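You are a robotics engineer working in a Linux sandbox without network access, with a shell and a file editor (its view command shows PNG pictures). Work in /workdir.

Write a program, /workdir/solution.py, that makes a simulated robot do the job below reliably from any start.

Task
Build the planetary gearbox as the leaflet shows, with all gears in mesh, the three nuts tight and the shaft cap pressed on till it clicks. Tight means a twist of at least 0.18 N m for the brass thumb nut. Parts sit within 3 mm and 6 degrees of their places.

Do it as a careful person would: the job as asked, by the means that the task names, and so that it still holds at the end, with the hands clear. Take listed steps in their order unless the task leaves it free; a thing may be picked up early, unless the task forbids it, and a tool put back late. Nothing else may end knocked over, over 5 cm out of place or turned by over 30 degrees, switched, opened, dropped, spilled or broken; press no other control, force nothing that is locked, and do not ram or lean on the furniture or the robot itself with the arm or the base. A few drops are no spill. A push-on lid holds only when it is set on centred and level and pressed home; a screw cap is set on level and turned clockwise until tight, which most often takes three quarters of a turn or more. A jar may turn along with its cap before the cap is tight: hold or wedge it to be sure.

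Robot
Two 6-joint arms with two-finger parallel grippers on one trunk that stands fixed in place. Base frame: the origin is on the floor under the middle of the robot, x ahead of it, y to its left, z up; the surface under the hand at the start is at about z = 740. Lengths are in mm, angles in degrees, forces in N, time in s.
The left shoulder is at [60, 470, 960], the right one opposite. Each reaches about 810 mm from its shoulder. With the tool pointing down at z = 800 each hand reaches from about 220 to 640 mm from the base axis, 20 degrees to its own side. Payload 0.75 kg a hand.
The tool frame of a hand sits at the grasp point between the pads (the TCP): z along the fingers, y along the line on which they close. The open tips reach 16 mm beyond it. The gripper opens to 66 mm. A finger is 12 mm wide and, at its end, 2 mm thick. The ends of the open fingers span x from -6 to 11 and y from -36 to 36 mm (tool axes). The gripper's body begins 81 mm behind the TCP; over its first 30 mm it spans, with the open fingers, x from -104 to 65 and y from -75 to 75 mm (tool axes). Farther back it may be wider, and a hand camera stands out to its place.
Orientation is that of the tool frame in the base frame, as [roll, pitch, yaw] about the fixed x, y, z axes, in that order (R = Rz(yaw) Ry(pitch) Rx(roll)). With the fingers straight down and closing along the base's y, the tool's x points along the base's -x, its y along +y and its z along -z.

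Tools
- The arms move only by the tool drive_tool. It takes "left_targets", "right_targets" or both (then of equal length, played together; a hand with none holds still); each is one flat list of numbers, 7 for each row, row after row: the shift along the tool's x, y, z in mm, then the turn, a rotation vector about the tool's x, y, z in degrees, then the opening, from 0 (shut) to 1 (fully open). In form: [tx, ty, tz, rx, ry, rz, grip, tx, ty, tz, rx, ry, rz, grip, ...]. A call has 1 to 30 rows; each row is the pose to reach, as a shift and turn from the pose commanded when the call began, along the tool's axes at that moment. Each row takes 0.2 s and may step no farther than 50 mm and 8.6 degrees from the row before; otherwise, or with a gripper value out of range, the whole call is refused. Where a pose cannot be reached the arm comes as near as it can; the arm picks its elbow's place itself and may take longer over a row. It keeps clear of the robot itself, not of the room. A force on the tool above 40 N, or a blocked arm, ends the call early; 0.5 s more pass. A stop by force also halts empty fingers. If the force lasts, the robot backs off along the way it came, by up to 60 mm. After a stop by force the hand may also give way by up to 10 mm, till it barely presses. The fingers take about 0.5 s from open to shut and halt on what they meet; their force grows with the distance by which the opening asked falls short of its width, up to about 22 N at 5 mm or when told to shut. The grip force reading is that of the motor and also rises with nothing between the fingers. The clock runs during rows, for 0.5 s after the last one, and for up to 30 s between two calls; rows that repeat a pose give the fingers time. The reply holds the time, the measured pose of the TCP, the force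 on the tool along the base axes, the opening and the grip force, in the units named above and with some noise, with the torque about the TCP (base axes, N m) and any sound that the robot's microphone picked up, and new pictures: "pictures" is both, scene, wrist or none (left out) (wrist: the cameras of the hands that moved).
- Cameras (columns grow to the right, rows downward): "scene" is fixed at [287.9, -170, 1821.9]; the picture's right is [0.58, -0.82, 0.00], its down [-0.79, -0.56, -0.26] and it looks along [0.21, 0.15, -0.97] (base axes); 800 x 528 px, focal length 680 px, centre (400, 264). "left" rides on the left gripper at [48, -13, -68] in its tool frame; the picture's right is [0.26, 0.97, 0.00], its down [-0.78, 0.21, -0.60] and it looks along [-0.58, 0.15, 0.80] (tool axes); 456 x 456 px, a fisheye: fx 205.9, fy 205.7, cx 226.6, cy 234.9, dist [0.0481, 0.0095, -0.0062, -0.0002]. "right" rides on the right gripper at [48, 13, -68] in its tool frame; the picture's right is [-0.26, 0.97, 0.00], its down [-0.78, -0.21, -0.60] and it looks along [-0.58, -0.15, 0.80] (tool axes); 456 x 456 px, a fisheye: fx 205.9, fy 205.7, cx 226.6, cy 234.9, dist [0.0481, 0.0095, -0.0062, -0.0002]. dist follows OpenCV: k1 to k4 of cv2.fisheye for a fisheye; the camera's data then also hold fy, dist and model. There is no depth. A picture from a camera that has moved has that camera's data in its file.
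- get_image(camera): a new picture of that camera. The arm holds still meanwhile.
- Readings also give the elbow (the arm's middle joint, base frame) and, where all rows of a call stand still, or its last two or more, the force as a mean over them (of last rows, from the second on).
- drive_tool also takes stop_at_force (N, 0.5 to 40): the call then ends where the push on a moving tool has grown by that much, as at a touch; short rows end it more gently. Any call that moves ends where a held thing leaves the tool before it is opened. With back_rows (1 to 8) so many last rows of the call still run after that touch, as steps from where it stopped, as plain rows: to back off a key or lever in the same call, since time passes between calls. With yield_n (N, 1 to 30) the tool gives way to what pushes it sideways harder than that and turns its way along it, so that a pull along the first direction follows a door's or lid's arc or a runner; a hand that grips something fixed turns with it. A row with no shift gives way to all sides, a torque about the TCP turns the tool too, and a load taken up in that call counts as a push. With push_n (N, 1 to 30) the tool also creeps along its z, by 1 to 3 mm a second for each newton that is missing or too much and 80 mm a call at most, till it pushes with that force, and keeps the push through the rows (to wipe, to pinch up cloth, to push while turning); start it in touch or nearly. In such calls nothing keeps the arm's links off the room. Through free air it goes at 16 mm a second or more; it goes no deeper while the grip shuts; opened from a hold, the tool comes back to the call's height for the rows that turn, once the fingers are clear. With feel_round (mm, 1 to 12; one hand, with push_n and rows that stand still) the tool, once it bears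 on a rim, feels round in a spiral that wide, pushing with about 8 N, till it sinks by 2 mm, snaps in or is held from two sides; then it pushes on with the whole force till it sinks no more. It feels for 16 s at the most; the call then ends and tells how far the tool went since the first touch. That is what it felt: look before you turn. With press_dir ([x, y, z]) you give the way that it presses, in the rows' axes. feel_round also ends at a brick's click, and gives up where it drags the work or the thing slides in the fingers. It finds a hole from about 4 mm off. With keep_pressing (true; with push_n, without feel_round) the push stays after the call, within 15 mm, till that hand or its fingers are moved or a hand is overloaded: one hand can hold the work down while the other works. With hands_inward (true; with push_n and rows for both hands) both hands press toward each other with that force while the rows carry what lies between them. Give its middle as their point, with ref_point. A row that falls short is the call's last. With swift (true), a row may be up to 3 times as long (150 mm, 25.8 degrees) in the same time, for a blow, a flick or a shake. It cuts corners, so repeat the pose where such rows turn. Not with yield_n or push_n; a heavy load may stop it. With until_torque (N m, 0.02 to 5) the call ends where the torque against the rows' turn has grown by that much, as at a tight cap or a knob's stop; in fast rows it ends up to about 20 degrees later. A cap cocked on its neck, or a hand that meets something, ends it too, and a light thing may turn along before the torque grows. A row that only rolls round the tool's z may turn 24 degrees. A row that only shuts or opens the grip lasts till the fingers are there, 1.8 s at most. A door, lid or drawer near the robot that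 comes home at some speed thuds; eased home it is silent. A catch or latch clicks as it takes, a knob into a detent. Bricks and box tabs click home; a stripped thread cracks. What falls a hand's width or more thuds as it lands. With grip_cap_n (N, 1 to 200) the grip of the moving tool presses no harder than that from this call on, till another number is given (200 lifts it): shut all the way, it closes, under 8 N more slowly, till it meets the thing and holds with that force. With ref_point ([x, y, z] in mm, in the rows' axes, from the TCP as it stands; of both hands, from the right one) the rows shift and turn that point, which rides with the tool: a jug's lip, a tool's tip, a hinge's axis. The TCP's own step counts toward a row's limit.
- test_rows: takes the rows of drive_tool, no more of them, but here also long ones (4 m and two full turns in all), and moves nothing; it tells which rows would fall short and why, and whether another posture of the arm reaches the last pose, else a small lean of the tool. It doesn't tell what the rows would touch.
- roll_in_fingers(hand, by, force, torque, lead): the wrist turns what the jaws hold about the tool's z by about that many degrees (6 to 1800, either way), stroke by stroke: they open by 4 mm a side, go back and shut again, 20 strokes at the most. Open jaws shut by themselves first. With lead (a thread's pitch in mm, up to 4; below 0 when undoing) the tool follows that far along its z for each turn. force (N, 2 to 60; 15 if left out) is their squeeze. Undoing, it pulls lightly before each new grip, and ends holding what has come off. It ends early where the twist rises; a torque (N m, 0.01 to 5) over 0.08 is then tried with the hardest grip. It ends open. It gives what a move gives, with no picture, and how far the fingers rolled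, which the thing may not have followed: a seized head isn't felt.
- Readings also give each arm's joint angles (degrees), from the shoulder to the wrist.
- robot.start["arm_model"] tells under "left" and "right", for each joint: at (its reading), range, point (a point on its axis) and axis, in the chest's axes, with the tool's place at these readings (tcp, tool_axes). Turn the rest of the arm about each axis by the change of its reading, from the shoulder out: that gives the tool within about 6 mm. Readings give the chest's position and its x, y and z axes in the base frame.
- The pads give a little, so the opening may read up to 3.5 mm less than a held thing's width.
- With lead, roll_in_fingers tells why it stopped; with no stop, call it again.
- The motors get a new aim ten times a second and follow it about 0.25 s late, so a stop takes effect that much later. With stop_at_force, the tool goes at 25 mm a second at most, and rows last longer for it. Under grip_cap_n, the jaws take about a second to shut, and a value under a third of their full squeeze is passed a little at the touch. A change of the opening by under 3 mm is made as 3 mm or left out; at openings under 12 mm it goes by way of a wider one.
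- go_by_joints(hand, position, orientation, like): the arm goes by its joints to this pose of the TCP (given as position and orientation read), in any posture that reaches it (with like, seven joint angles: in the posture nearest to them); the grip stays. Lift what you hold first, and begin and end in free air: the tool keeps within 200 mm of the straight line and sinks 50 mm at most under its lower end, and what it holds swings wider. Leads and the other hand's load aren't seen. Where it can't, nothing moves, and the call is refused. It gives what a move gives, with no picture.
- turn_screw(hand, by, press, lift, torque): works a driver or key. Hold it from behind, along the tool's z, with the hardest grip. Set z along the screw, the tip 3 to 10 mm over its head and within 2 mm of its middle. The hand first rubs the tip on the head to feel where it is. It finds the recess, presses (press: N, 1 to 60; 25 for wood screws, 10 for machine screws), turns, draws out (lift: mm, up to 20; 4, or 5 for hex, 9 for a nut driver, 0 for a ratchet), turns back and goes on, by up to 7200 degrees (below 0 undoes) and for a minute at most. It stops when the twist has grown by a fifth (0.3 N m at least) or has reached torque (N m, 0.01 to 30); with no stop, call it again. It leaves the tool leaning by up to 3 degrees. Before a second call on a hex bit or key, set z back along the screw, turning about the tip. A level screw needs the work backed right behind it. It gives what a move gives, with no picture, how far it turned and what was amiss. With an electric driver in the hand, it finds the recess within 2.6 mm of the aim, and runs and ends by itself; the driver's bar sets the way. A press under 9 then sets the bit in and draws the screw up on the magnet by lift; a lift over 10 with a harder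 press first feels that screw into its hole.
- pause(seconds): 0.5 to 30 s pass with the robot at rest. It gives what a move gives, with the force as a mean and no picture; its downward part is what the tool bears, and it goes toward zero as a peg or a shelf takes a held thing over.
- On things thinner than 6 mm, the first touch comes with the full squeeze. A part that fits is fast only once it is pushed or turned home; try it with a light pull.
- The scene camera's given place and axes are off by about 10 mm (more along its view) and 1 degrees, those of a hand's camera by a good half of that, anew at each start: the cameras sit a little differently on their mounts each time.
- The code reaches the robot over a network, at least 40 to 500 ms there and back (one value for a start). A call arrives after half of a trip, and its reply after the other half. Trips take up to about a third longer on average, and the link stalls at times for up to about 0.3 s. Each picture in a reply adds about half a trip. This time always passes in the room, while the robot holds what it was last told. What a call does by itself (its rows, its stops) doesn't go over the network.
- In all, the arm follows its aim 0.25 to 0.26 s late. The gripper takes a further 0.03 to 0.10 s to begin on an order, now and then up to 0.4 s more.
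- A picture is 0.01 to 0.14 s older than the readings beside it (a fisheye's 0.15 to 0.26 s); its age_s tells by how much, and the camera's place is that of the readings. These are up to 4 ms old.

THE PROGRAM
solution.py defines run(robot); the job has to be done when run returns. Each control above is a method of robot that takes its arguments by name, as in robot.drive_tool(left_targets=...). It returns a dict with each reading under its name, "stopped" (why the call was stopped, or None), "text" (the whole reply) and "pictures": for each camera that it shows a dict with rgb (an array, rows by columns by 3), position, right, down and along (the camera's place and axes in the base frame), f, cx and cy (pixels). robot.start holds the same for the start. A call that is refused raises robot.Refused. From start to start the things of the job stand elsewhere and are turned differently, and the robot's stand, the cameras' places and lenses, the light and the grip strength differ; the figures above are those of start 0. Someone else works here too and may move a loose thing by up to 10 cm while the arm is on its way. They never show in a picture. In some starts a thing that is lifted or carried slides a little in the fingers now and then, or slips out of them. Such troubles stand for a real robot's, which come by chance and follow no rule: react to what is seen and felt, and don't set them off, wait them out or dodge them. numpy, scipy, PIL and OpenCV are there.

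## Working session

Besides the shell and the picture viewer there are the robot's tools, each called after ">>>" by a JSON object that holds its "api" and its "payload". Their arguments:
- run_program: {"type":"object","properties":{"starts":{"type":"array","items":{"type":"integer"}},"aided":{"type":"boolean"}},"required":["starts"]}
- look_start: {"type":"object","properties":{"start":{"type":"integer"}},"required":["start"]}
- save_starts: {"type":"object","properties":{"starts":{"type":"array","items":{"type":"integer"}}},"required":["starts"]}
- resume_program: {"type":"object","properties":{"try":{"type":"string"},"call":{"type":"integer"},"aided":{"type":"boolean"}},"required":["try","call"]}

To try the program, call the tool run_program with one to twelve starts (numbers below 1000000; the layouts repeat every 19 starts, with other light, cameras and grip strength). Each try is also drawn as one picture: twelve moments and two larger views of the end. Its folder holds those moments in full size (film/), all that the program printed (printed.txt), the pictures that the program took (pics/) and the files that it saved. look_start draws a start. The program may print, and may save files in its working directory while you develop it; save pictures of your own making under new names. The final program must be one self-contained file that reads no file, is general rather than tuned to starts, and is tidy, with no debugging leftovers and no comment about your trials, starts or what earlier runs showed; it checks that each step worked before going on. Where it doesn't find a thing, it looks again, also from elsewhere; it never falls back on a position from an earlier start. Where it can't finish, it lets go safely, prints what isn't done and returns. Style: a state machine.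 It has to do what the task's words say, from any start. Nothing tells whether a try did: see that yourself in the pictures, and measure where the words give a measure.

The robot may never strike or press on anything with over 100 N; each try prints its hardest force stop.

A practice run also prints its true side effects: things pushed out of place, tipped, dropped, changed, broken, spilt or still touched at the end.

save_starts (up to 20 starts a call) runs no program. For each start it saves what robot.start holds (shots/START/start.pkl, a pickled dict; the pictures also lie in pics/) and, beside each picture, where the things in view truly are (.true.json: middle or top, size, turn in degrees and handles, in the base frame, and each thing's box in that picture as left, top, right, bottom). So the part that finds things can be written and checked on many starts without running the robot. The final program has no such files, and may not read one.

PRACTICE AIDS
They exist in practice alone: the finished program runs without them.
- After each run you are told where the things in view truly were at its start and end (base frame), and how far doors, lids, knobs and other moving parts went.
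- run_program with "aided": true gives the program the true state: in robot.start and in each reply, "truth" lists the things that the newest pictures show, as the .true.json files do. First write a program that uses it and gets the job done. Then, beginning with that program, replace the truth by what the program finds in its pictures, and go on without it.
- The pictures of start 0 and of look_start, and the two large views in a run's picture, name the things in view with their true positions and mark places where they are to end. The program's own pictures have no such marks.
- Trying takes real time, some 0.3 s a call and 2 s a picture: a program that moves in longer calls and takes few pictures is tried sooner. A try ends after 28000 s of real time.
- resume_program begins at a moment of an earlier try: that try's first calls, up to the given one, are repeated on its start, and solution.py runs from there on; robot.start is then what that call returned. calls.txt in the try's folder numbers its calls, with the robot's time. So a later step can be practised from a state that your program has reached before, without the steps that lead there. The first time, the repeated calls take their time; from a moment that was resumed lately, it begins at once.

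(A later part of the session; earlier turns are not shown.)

```bash
cd /workdir; cat src/z_run.py
```

```text
# --------------------------------------------------------------------------------------
# The state machine. Each state does one step, checks it and returns the next state.
# --------------------------------------------------------------------------------------
SETBACKS_PER_SEAT = 14
SLIDES = (0, 0, 0), (-4, 0, 0), (4, 0, 0), (0, 0, -5), (0, 0, -10)


class Job:
    def __init__(self, robot):
        self.robot, self.work = robot, Work()
        self.hands = [Hand(robot, "left"), Hand(robot, "right")]
        self.hands[0].partner, self.hands[1].partner = self.hands[::-1]
        self.step, self.setbacks, self.tries = 0, 0, collections.Counter()
        self.part = self.carry = self.hand = None
        self.calibrated, self.twists, self.doubts = False, Twists(), []

    @property
    def seat(self):
        return SEATS[self.step]

    @property
    def first_turn(self):
        return FIRST_TURN * (self.seat.kind is NUT)

    @property
    def load(self):
        return apply(self.carry.held, self.part.kind.outline) if self.holding() else NO_LOAD

    def run(self, state):
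        while state:
            note('==', state.__name__, self.step, self.hand and self.hand.side, 't', self.hands[0].reply['t'])  # dev
            dev_hook(self, state)  # dev
            try:
                state = state()
            except (Trouble, self.robot.Refused) as trouble:
                state = self.setback(trouble, self.recover)

    def setback(self, reason, state):
        """Count something that went wrong; go on with this state unless it has been too much."""
        print(f"{self.seat.kind.name}: {reason}")
        note('!!', reason)  # dev
        self.setbacks += 1
        return state if self.setbacks <= SETBACKS_PER_SEAT else self.give_up if self.setbacks <= SETBACKS_PER_SEAT + 3 else self.report

    # ----- helpers

    def count(self, what):
        """How often this has happened at the present seat, this time included."""
        self.tries[what] += 1
        return self.tries[what]

    def nearest_hand(self, place):
        return min(self.hands, key=lambda hand: length(place - hand.shoulder[:3, 3]))

    def use(self, hand):
        """Make this the working hand, with the other one out of its way."""
        self.hand = hand
        self.park(hand.partner)

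    def park(self, hand):
        if length(hand.tool[:3, 3] - hand.park_pose()[:3, 3]) > 40:
            hand.travel(hand.park_pose(), self.work.drums())

    def plan(self, part, relay=True):
        work = self.work
        for drums in (np.vstack([work.drums(part), work.pegs, work.edges]), work.drums(part)):
            carry = plan_carry(self.hands, part, work.goals(self.seat), drums, self.first_turn, work.rests(part, self.hands) if relay else ())
            if carry and carry.cost < NO_WAY_COST:
                break
        return carry

    def views(self, place, side):
        """Three close pictures of a place with open fingers, the last from straight above."""
        hand = self.hand
        hand.opening = FULL_GAP
        tool = hand.view_pose(place, place[2] + 36, -20.0 * side * hand.sign)
        ahead = ahead_of(tool)
        return [hand.peek(hand.within_reach(shifted(tool, shift)), self.work.drums())
                for shift in (22 * UP - 55 * ahead, 10 * UP - 20 * ahead + 40 * side * np.cross(UP, ahead), ORIGIN)]

    def see_loose(self, shot):
        """Refit the part that the open fingers are above."""
        part = self.part
        fit = fit_shape([shot], part.kind.shape, part.frame, (0.01, 0.01, 2, 2, 2, 0.3), others=self.work.solids(part))
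        shot.marks.append((part.kind.shape, fit.frame))  # dev
        note('  near', twist_between(part.frame, fit.frame)[2:], fit.share, fit.count, 'tool', apply(inverse(part.frame), apply(shot.tool, CORNER)) - apply(self.carry.hold.tool, CORNER))  # dev
        if fit.share < 0.35:
            raise Trouble("it is not between the fingers")
        part.frame = fit.frame

    def see_held(self, shot):
        """Refit where the part sits in the fingers; return whether it was seen there."""
        kind, carry, tool = self.part.kind, self.carry, shot.tool
        frame, pivot = tool @ carry.held, pose(carry.hold.point, about_z(carry.hold.azimuth))
        tilt = min(4.0, (kind.radius / 14) ** 2)
        spread = min(tilt, 1.5), 1.3 * tilt, 4, 3, 0.3, 3
        fit = fit_shape([shot], kind.shape, frame, spread, expected=tool @ carry.taken, pivot=pivot)
        if fit.share < 0.7:
            starts = [start for angle in ((0, -9, 9) if kind.radius > 15 else (0,)) for slide in SLIDES
                      for start in tooth_phases(kind, frame @ pivot @ pose(slide, about_y(angle)) @ inverse(pivot))]
            slid = best_of(fit_shape([shot], kind.shape, start, spread, (6, 4, 2.5, 1.5, 1.5), pivot=pivot) for start in starts)
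            if slid.count > 1.15 * fit.count + 5 and slid.share > 0.4:
                fit, carry.taken = slid, inverse(tool) @ slid.frame
        if fit.share > 0.4:
            carry.held = inverse(tool) @ fit.frame
        self.part.frame = tool @ carry.held
        shot.marks.append((kind.shape, fit.frame))  # dev
        note('  in hand', twist_between(np.eye(4), self.carry.hold.tool @ self.carry.held), fit.share, fit.count)  # dev
        return fit.share > 0.4

    def holding(self):
        return self.carry is not None and self.carry.hand.opening == 0 and -6 < self.carry.hand.gap - self.carry.hold.width < 3.5

    def let_go(self):
        hand = self.hand
        self.part.frame = hand.tool @ self.carry.held
        hand.grip(self.carry.hold.width + LEAVING_ROOM)
        self.carry, self.part.failed_grips = None, []
        hand.move(raised(hand.tool, 10), hand.lifted(hand.tool, 25), pace=10)

    # ----- states

    def calibrate(self):
        for hand in self.hands:
            hand.face_ahead()
            hand.move(hand.park_pose(), pace=45)
        for hand in self.hands:
            calibrate(hand, self.setbacks)
            hand.move(raised(hand.tool, 60), hand.park_pose(), pace=45)
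        left, right = (hand.from_robot((500, 0, 750)) for hand in self.hands)
        if length((left - right)[:2]) > 45:
            raise Trouble("the two cameras place the base differently")
        self.calibrated = True
        return self.survey

    def survey(self):
        """Look over the whole worktop and list the loose parts."""
        shots, work = [], self.work
        if self.count("survey") % 2 == 0:
            work.decoys = NO_DRUMS
        for hand in self.hands:
            self.use(hand)
            hand.opening = FULL_GAP
            for x, y in SURVEY_SPOTS:
                place = work.base[:3, 3] + about_z(yaw_of(hand.shoulder)) @ (x, hand.sign * y, 0) + 12 * self.setbacks * toward(110.0 * self.setbacks)
                shots.append(hand.peek(hand.view_pose(place, 125), work.drums()))
        work.take_stock(shots)
        return self.choose

    def choose(self):
        """Pick the loose part that is handiest for the next seat."""
        parts = self.work.loose(self.seat.kind)
        if not parts:
            return self.setback("none is in sight", self.survey)
        carries = [self.plan(part, relay=False) for part in parts]
        self.part = parts[np.argmin([(carry.cost if carry else NO_WAY_COST) + length(part.place) / 100 for part, carry in zip(parts, carries)])]
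        return self.locate

    def locate(self):
        """Measure the part from close by, with the hand that is to take it."""
        part, work = self.part, self.work
        carry = self.plan(part)
        hand = carry.hand if carry else self.nearest_hand(part.place)
        self.use(hand)
        shots = self.views(part.place, np.sign(hand.joints_for(part.frame @ carry.hold.tool)[5]) if carry else hand.side_of_wrist)
        found = work.look_for(part, shots, 130)
        if not found:
            return self.setback("it is not where it was", self.search)
        score, rough = max(found, key=lambda pair: pair[0] - length((pair[1][:3, 3] - part.middle)[:2]) / 250)
        note('  sighted', score, rough[:3, 3])  # dev
        if length((rough[:3, 3] - part.middle)[:2]) > 22:
            if score < 0.3:
                return self.setback("it is not where it was", self.search)
            part.frame = rough
            return self.setback("it has been moved", self.locate)
        fit = measure(part.kind, shots, shifted(rough, max(0, part.place[2] - rough[2, 3] - 8) * UP), work.solids(part))
        for shot in shots:  # dev
            shot.marks.append((part.kind.shape, fit.frame))  # dev
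        note('  measured', fit.frame[:3, 3], 'lean', lean_of(fit.frame), 'yaw', yaw_of(fit.frame), fit.share, fit.count)  # dev
        if fit.share < 0.45:
            if fit.share < 0.38 or self.count("unclear") % 2 == 0:
                work.decoys = np.vstack([work.decoys, (*rough[:3, 3], 10.0)])
            return self.setback("its edges do not show clearly", self.search)
        part.frame = fit.frame
        self.carry = self.plan(part)
        if self.carry is None:
            return self.setback("neither hand can take it", self.search)
        return self.locate if self.carry.hand is not hand and self.count("other hand") % 2 else self.take

    def search(self):
        """Look round the place where the part was last known, from higher up."""
        part, work = self.part, self.work
        self.use(self.nearest_hand(part.place))
        hand = self.hand
        hand.opening, self.carry = FULL_GAP, None
        shots = [hand.peek(hand.view_pose(part.place + 70 * toward(hand.bearing_to(part.place) + angle + 25 * self.setbacks), 140), work.drums(part))
                 for angle in (180, 70, -70)]
        found = work.look_for(part, shots, 220)
        note('  search', *['%.2f@%d,%d' % (score, *frame[:2, 3]) for score, frame in found[:3]])  # dev
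        searches, spares = self.count("search"), work.spares[part.kind]
        if spares and spares[0][0] > max([score for score, _ in found], default=0) and not part.carried:
            found = [spares.pop(0)]
        if found and found[0][0] > 0.22 and searches % 3:
            part.frame = found[0][1]
            return self.locate
        return self.check if self.tries["at seat"] and searches % 2 else self.survey

    def take(self):
        part, carry, work = self.part, self.carry, self.work
        self.use(carry.hand)
        hand, kind = self.hand, part.kind
        note('  carry', hand.side, carry.cost, 'relay' * carry.relay, carry.goal[:3, 3].round(), 'lean', carry.hold.lean, 'width', carry.hold.width,  # dev
             hand.joints_for(part.frame @ carry.hold.tool).round(), hand.joints_for(carry.goal @ carry.hold.tool).round())  # dev
        hand.opening = min(FULL_GAP, carry.hold.width + TAKING_ROOM)
        part.failed_grips.append((part.frame @ carry.hold.tool)[:3, 1])
        top = part.drums[:, 2].max() - apply(part.frame @ carry.hold.tool, CORNER)[2]
        self.see_loose(hand.travel(raised(part.frame @ carry.hold.tool, np.clip(top, 9, 40) + 16), work.drums(), look=True))
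        for attempt in range(2):
            if attempt:
                hand.move(raised(hand.tool, 10), raised(hand.tool, 25), pace=12)
            self.see_loose(hand.move(raised(part.frame @ carry.hold.tool, 11), pace=12, look=True))
            above = hand.settle(CORNER, apply(part.frame @ carry.hold.tool, CORNER))
            note('  beside', above)  # dev
            if abs(above) < 1.8:
                break
        if above > 3:
            raise Trouble("the fingers do not get down beside it")
        hand.grip(0)
        carry.held = carry.taken = inverse(hand.tool) @ part.frame
        carry.held[1, 3] -= apply(carry.held, carry.hold.point)[1]
        note('  gripped', above, hand.gap)  # dev
        if not self.holding():
            raise Trouble("the fingers have not got it")
        self.tries["at seat"], carry.source, part.carried = 0, part.frame, True
        hand.move(raised(hand.tool, 8), hand.lifted(hand.tool, 25), pace=8)
        self.see_held(hand.move(hand.lifted(hand.tool, 15), look=True))
        if not self.holding():
            raise Trouble("it has slipped out of the fingers")
        return self.lay_down if carry.relay else self.hover

    def lay_down(self):
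        """Stand the part on a bare patch, to take it again with another hold or the other hand."""
        hand, carry, part = self.hand, self.carry, self.part
        self.see_held(hand.travel(raised(carry.goal @ inverse(carry.held), 30), self.work.drums(part), self.load, look=True))
        tool = carry.goal @ inverse(carry.held)
        hand.move(raised(tool, 12), pace=12)
        foot = apply(carry.held, -part.kind.depth / 2 * UP)
        above = hand.settle(foot, apply(tool, foot), BOARD - TABLE + 5)
        note('  laid', above)  # dev
        self.let_go()
        return self.locate if self.count("laid down") < 3 else self.setback("it had to be laid down once more", self.locate)

    def put_aside(self):
        """Find a place for a part that sits badly in the fingers."""
        hand, carry, drums = self.hand, self.carry, self.work.drums(self.part)
        ways = [way_to_leave(hand, inverse(carry.held), carry.hold.width, frames, drums, hand.side_of_wrist)
                for frames in self.work.rests(self.part, self.hands)]
        carry.goal = min([way for way in ways if way[1] is not None], key=lambda way: way[0], default=(0, carry.source))[1]
        carry.relay = True
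        return self.lay_down

    def hover(self):
        """Bring the part over its seat, and measure both."""
        hand, carry, part, seat, work = self.hand, self.carry, self.part, self.seat, self.work
        goal = way_to_leave(hand, inverse(carry.held), carry.hold.width, work.goals(seat), work.drums(part), hand.side_of_wrist, self.first_turn)[1]
        if goal is None:
            return self.setback("it cannot be seated as it is held", self.put_aside)
        carry.goal = goal
        tool = self.over_seat(seat.rim + 22)
        shot = hand.peek(shifted(tool, -min(28, part.kind.radius + 12) * ahead_of(tool)), work.drums(part), self.load)
        self.see_held(shot)
        if not work.anchor(shot):
            return self.setback("the base is not where it was", self.find_base)
        work.follow([shot])
        if not np.isfinite(hand.strain(self.over_seat(seat.rim))):
            return self.setback("it has shifted in the fingers", self.hover)
        high = max(seat.rim + 18, (hand.tool @ carry.held)[2, 3] - work.seat_frames(seat)[1][2, 3])
        hand.move(*(self.over_seat(rise) for rise in (high, (high + seat.rim + 18) / 2, seat.rim + 18)), pace=12)
        shot = hand.move(self.over_seat(seat.rim + 7), pace=10, look=True)
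        self.see_held(shot)
        work.anchor(shot, reaches=(6, 4, 2.5, 1.5, 1.5))
        return self.insert

    def over_seat(self, rise):
        """The tool's pose that holds the part so high over its seat, turned about as planned."""
        mouth = self.work.seat_frames(self.seat)[0]
        angle = yaw_of(self.carry.goal) - yaw_of(mouth)
        return raised(spun(mouth, angle - wrap(angle, self.seat.period or 0.5)), rise) @ inverse(self.carry.held)

    def find_base(self):
        """Look at the base from high up, in case it has been shifted or turned."""
        hand, work = self.hand, self.work
        self.use(hand)
        place = work.base[:3, 3] + 60 * toward(hand.bearing_to(ORIGIN) + 180 + 50 * self.setbacks)
        shot = hand.peek(hand.view_pose(place, 170), work.drums(self.part), self.load)
        if self.holding():
            self.see_held(shot)
        if not work.find_again(shot):
            return self.setback("the base is not in sight", self.find_base)
        if self.holding():
            return self.hover
        return self.choose if self.part is None else self.tighten if self.part.seat and self.part.kind is NUT else self.check

    def insert(self):
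        hand, carry, part, seat, work = self.hand, self.carry, self.part, self.seat, self.work
        mouth, bottom = (apply(frame, -part.kind.depth * UP) for frame in work.seat_frames(seat))
        pecks = self.count("peck")
        aside = 0.7 * (pecks > 2) * toward(110.0 * pecks)
        foot = apply(carry.held, -part.kind.depth * UP)
        off = apply(hand.tool, foot) - mouth
        if length(off[:2]) > 7 or off[2] < seat.rim:
            return self.setback("it is not above its seat", self.hover)
        rise = feel_in(hand, foot, mouth + aside, bottom, seat)
        if not self.holding():
            raise Trouble("it has slipped out of the fingers")
        if rise > seat.entered:
            hand.relax()
            hand.move(raised(hand.tool, 8), pace=8)
            if part.kind is CRANK and pecks > 1 and rise < 13:
                work.turn_sun(1)
            return self.hover if pecks % 4 else self.setback("it does not go in", self.put_aside)
        if self.first_turn:
            axis = pose(apply(hand.tool, foot))
            hand.sweep([spun(axis, -angle) @ inverse(axis) @ hand.tool for angle in np.linspace(0, self.first_turn, 7)], 0.0)
        self.count("at seat")
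        self.let_go()
        return self.check

    def check(self):
        """See that the part which was let go sits where it should."""
        part, seat, work, kind = self.part, self.seat, self.work, self.part.kind
        yaw = yaw_of(part.frame)
        shots = self.views(work.seat_frames(seat)[1][:3, 3], self.hand.side_of_wrist)
        if not work.align(shots, part):
            return self.setback("the base is not where it was", self.find_base)
        mouth, rest = work.seat_frames(seat)  # dev
        mouth = work.seat_frames(seat)[0]
        starts = [start for rise in np.arange(0, seat.rim + 3, 5.0) for start in tooth_phases(kind, pose(mouth[:3, 3] + rise * UP, about_z(yaw)))]
        fit = best_fit(shots, kind, starts, work.solids(part), min(3.0, (kind.radius / 14) ** 2), (5, 3, 2, 1.5, 1.5))
        if fit.share < 0.65 or not work.sits_right(seat, fit.frame):
            perched = measure(kind, shots, pose(mouth[:3, 3] + (seat.rim / 2 + 2) * UP, about_z(yaw)), work.solids(part))
            fit = perched if perched.count > 1.15 * fit.count + 5 else fit
        off = apply(inverse(rest), fit.frame[:3, 3])  # dev
        for shot in shots:  # dev
            shot.marks.append((kind.shape, fit.frame, work.solids(part)))  # dev
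        note('  result', off, 'lean', lean_of(fit.frame), 'yaw', yaw_of(fit.frame), fit.share, fit.count)  # dev
        if fit.share < 0.4:
            return self.setback("it is not in its seat", self.search)
        part.frame = fit.frame
        if not work.sits_right(seat, fit.frame):
            self.carry = self.plan(part)
            return self.setback("it does not sit right", self.take if self.carry else self.locate)
        part.seat, part.frame = seat, pose(fit.frame[:3, 3], work.base[:3, :3] @ about_z(yaw_of(fit.frame) - yaw_of(work.base)))
        work.follow(shots)
        if kind is COVER:
            work.turn_sun(hex_turn(shots[-1], raised(work.seated(SUN)[0].frame, 30.5)))
        return self.tighten if kind is NUT else self.press_cap if kind is CAP else self.advance

    def advance(self):
        onward = self.find_base if self.seat.kind is NUT else self.choose
        self.step, self.setbacks, self.tries = self.step + 1, 0, collections.Counter()
        self.part, self.twists = None, Twists()
        for hand in self.hands:
            hand.heard = ""
        return onward if self.step < len(SEATS) else self.finish

    def tighten(self):
        """One hand presses on the rim of the base while the other runs the nut down and tightens it."""
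        part, work = self.part, self.work
        cost, hand, swing, hold = self.plan_tightening()
        note('  strokes', hand.side, cost, swing[0], swing[1] - swing[2], hand.joints_for(nut_tool(part.place, swing[1], swing[0])).round(),  # dev
             'holder', apply(hold, CORNER).round(), hand.partner.joints_for(hold).round())  # dev
        self.use(hand)
        hand.opening = STROKE_GAP + 2
        strokes = Strokes(hand, part.place.copy(), *swing)
        self.see_nut(hand.peek(raised(strokes.start, 25), work.drums()), strokes)
        touch(hand.partner, hold, work.drums())
        hand.partner.press(CORNER, 12.0)
        self.see_nut(hand.move(raised(strokes.start, 12), pace=12, look=True), strokes)
        hand.settle(CORNER, apply(strokes.start, CORNER))
        if not strokes.rehearse():
            raise Trouble("the hand does not swing evenly about it")
        down = self.run_down(strokes) < 2
        for each in self.hands:
            each.relax()
            each.move(raised(each.tool, 10), each.lifted(each.tool, 30), pace=12)
        note('  tightened', down, self.twists.tight, np.array(self.twists.slow))  # dev
        if not (down and self.twists.enough) and self.count("not tight") < 3:
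            return self.find_base
        if not (down and self.twists.tight):
            fault = f"was not felt to reach {NUT_TORQUE} N m" if down else "has not run down"
            self.doubts.append(f"nut {len(work.seated(NUT))} {fault}")
        return self.advance

    def plan_tightening(self):
        """(cost, the hand that turns the nut, its swing, the pose in which the other hand holds the base down)"""
        part, work, plans = self.part, self.work, []
        rim = [apply(work.base, 76 * toward(angle)) for angle in np.arange(0.0, 360.0, 10.0) if abs(wrap(angle, 120)) < 35]
        for hand in self.hands:
            cost, *swing = plan_strokes(hand, np.r_[part.place[:2], NUT_SEATED], work.drums(part))
            if np.isfinite(cost):
                swept = np.vstack([gripper_hull(tool, STROKE_GAP) for tool in Strokes(hand, part.place, *swing).tools()])
                hold_cost, hold = plan_touch(hand.partner, rim, work.drums()[1:], swept)
                plans.append((cost + hold_cost / 2, hand, swing, hold))
        best = min(plans, key=lambda plan: plan[0], default=(np.inf,))
        if not np.isfinite(best[0]):
            raise Trouble("the hands cannot both get at the base")
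        return best

    def see_nut(self, shot, strokes):
        """Refit the nut on its stud; return how high above its seat it is."""
        shifts = ORIGIN, *4 * toward(np.arange(0.0, 360.0, 60.0)), *8 * toward(np.arange(0.0, 360.0, 30.0))
        fit = best_of(fit_shape([shot], NUT.shape, pose(strokes.seen + shift), (0.01, 0.01, 0.01, 3, 3, 1.5), (7, 4, 2.5, 1.5))
                      for shift in shifts)
        shot.marks.append((NUT.shape, fit.frame))  # dev
        note('  nut', fit.frame[:3, 3], fit.share, fit.count)  # dev
        if fit.share < 0.4:
            raise Trouble("it is not seen on its stud")
        strokes.seen = fit.frame[:3, 3]
        self.part.frame = raised(self.part.frame, strokes.seen[2] - self.part.place[2])
        return strokes.seen[2] - NUT_SEATED

    def run_down(self, strokes):
        """Turn the nut, slowly once it stalls, till it is tight; return how high above its seat it is."""
        rise, twists = strokes.seen[2] - NUT_SEATED, self.twists
        for count in range(int((max(rise, 0) + 2.5) / THREAD_PITCH * 360 / (strokes.first - strokes.last)) + Twists.MOST):
            slow = twists.stalled and rise < 2.5
            twist, shot = strokes.turn(slow, look=count % (2 if slow else 4) == 1)
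            twists.add(twist, slow)
            if shot:
                rise = self.see_nut(shot, strokes)
            if twists.enough:
                break
        return rise

    def press_cap(self):
        """Press on the cap with shut fingers, harder and harder, till it clicks."""
        part, work = self.part, self.work
        if not self.clicked():
            plans = [(*plan_touch(hand, [part.place], work.drums(part)), hand) for hand in self.hands]
            _, tool, hand = min(plans, key=lambda plan: plan[0] + 2 * (plan[2] is not self.hand))
            self.use(hand)
            touch(hand, tool, work.drums())
            for force in range(6, 27, 4):
                hand.press(CORNER, force)
                note('  pressed', force, hand.lift, hand.heard)  # dev
                if self.clicked():
                    break
            hand.relax()
            hand.move(hand.lifted(hand.tool, 25), pace=12)
        if self.clicked():
            return self.advance
        part.seat = None
        return self.setback("it has not clicked", self.check)

    def clicked(self):
        return any(sound in hand.heard for hand in self.hands for sound in ("snap", "click"))

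    def recover(self):
        """After a stop: lift both hands clear, and go on from what they hold."""
        holding, below = self.holding(), self.hand and self.hand.tool[:2, 3]
        for hand in self.hands:
            if hand.tool[2, 3] < 120 or not self.calibrated:
                if hand is self.hand and not holding:
                    hand.grip(max(hand.opening, hand.gap + LEAVING_ROOM))
                hand.move(raised(hand.tool, 8), hand.lifted(hand.tool, 35), pace=12)
        if not self.calibrated:
            return self.calibrate
        if holding:
            self.see_held(self.hand.grip(0, look=True))
            return self.put_aside if self.carry.relay else self.hover
        if self.part is None:
            return self.survey
        if self.part.seat:
            return self.find_base
        dropped, self.carry = self.carry and self.carry.source is not None, None
        if dropped:
            self.part.frame = pose(np.r_[below, BOARD + self.part.kind.depth])
        return self.check if self.tries["at seat"] else self.search if dropped else self.locate

    def give_up(self):
        """Lay down what is held, and take the hands away."""
        if self.holding():
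            self.put_aside()()
        return self.finish

    def finish(self):
        for hand in self.hands:
            self.park(hand)
        return self.report

    def report(self):
        for seat in SEATS[self.step:]:
            print(f"Not done: the {seat.kind.name} at {np.round(seat.place[:2]).tolist()} on the base")
        for doubt in self.doubts:
            print("Unsure:", doubt)
        if self.step == len(SEATS):
            print("The gearbox is built.")


def run(robot):
    job = Job(robot)
    job.run(job.calibrate)
```

```bash
cd /workdir; cat src/h_skills.py
```

```text
# --------------------------------------------------------------------------------------
# Handwork: feeling a part into its seat, and running a nut down
# --------------------------------------------------------------------------------------
NUT_SEATED, NUT_TORQUE, THREAD_PITCH, RUN_UP = 57.4, 0.18, 1.0, 4.0


def feel_in(hand, foot, mouth, bottom, seat):
    """Ease the foot of a held part down through the mouth to the bottom, stirring it where it sticks.

    Return how far above the bottom the foot stays.
    """
    owed, stalls, waits, lowest = -hand.idle, 0, 5, np.inf
    log = []  # dev
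    for _ in range(60):
        here = apply(hand.tool, foot)
        rise = here[2] - bottom[2]
        miss = (bottom + (mouth - bottom) * np.clip((rise - seat.rim + 8) / 5, 0, 1) - here)[:2]
        if rise < lowest - 1:
            lowest, stalls = rise, 0
        near, astray = rise < seat.rim + 1.2, length(miss) > 0.5
        log.append('%.1f(%.1f %.1f)' % (rise, *miss))  # dev
        if rise <= seat.free or owed > 14 or stalls >= (2 if rise < seat.free + 1.5 else 7):
            break
        if rise > seat.rim + 2.8:
            down = float(np.clip((rise - seat.rim - 2) / 2, 1.3, 4))
            hand.glide(foot, np.r_[0.5 * miss, -down])
        elif rise > seat.rim + 0.3 and astray and waits:
            down, waits = 0.0, waits - 1
            hand.glide(foot, np.r_[0.5 * miss, 0], 0.6 * (-1) ** waits)
        elif owed < 2.8 or not near:
            down = 1.6 if rise > seat.rim - 2 else float(np.clip(rise - seat.free + 0.4, 1.3, 2.6))
            hand.glide(foot, np.r_[0.5 * astray * miss, -down])
        else:
            down, stalls = 0.8 * bool(stalls), stalls + 1
            hand.jiggle(foot, np.r_[0.8 * miss, -down if down else 1.0], min(0.8 + 0.35 * stalls, 2.5), seat.roll, 100.0 * stalls)
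            log.append('J')  # dev
        sunk = here[2] - apply(hand.tool, foot)[2]
        owed = still_owed(owed, down, sunk)
        if not near and rise - sunk < seat.rim + 1.2:
            owed = min(owed, 1.0)
    if owed > 7.5:
        hand.relax()
    note('  lowered to %.1f owed %.1f:' % (rise, owed), *log[3:])  # dev
    return apply(hand.tool, foot)[2] - bottom[2]


def touch(hand, tool, drums):
    """Bring the shut fingers down on what lies at the corner of this pose."""
    hand.opening = 3.0
    hand.travel(raised(tool, 30), drums)
    hand.move(raised(tool, 12), pace=12)
    above = hand.settle(CORNER, apply(tool, CORNER) + 2 * UP, 6.0)
    note('  touched', above, hand.lift)  # dev
    if abs(above) > 5:
        raise Trouble("the fingers do not rest where they should")


class Strokes:
    """Swings of a hand about a nut. The arm's errors at both ends of the swing are learned and made up for.

    The fingers shut only after a short run-up, since the joints jerk as their friction changes sides.
    """

    def __init__(self, hand, top, lean, first, last):
        self.hand, self.lean, self.first, self.last = hand, lean, first - RUN_UP, last
        self.top = self.seen = top
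        self.lead_first, self.lead_last, self.turns = np.zeros(3), np.zeros(3), 0

    @property
    def start(self):
        return nut_tool(self.seen, self.first, self.lean)

    def tools(self, count=5, drift=ORIGIN):
        return [nut_tool(self.top + lead, azimuth, self.lean) for lead, azimuth in
                zip(np.linspace(self.lead_first, self.lead_last + drift, count), np.linspace(self.first, self.last, count))]

    def error(self, azimuth):
        return apply(self.hand.tool, CORNER) - apply(nut_tool(self.top, azimuth, self.lean), CORNER)

    def swing_back(self, opening, gain, look=False):
        """Open and swing to the start, about the place where the nut was last seen."""
        self.top = self.seen
        tools = self.tools()
        behind = nut_tool(self.top + self.lead_first, self.first + RUN_UP, self.lean)
        shot = self.hand.sweep([*tools[:0:-1], behind, tools[0]], opening, look)
        self.lead_first = self.lead_first - gain * self.error(self.first)
        return shot

    def rehearse(self):
        """Swing with open fingers till both ends are met well; return whether they are."""
        self.top = self.seen
        for count in range(7):
            self.hand.sweep(self.tools(), STROKE_GAP + 2)
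            at_end = self.error(self.last)
            self.lead_last = self.lead_last - 0.7 * at_end
            self.swing_back(STROKE_GAP + 2, 0.7)
            miss = max(length(self.error(self.first)), length(at_end))
            note('  dry', self.error(self.first), at_end, self.lead_first, self.lead_last)  # dev
            if count and miss < 1.6:
                break
        return miss < 3.5

    def turn(self, slow, look):
        """Grip, turn, open and swing back. Return the twist at the end of the turn and, with look, a picture.

        In a slow turn the pads slip round a seated nut. Each ends a little elsewhere, since their hold depends on it.
        """
        at_start = self.error(self.first)  # dev
        self.turns += 1
        self.hand.sweep(self.tools(29, toward(137.0 * self.turns)) if slow else self.tools(), 0.0)
        twist, gap = self.hand.twist, self.hand.gap
        note('  stroke', at_start.round(1), self.error(self.last).round(1), gap, twist, self.hand.partner.lift, self.lead_first.round(1), self.lead_last.round(1))  # dev
        shot = self.swing_back(STROKE_GAP - 3, 0.3, look)
        if gap < 20:
            raise Trouble("the fingers missed the nut")
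        return twist, shot


class Twists:
    """What the strokes on one nut have felt. The twist of quick ones, on a nut that runs freely, is the joints' friction."""
    LEAST, MOST = 8, 20

    def __init__(self):
        self.quick, self.slow, self.lately = [], [], collections.deque(maxlen=3)

    def add(self, twist, slow):
        (self.slow if slow else self.quick).append(twist)
        self.lately.append(twist)

    def beyond_friction(self, twists):
        return np.array(twists) - np.median(self.quick or 0.0)

    @property
    def stalled(self):
        return len(self.quick) > 5 and self.beyond_friction(self.lately).mean() > (0.04 if len(self.slow) > 3 else 0.07)

    @property
    def tight(self):
        return (self.beyond_friction(self.slow) >= NUT_TORQUE).sum() >= 3

    @property
    def enough(self):
        return len(self.slow) >= (self.LEAST if self.tight else self.MOST)
```

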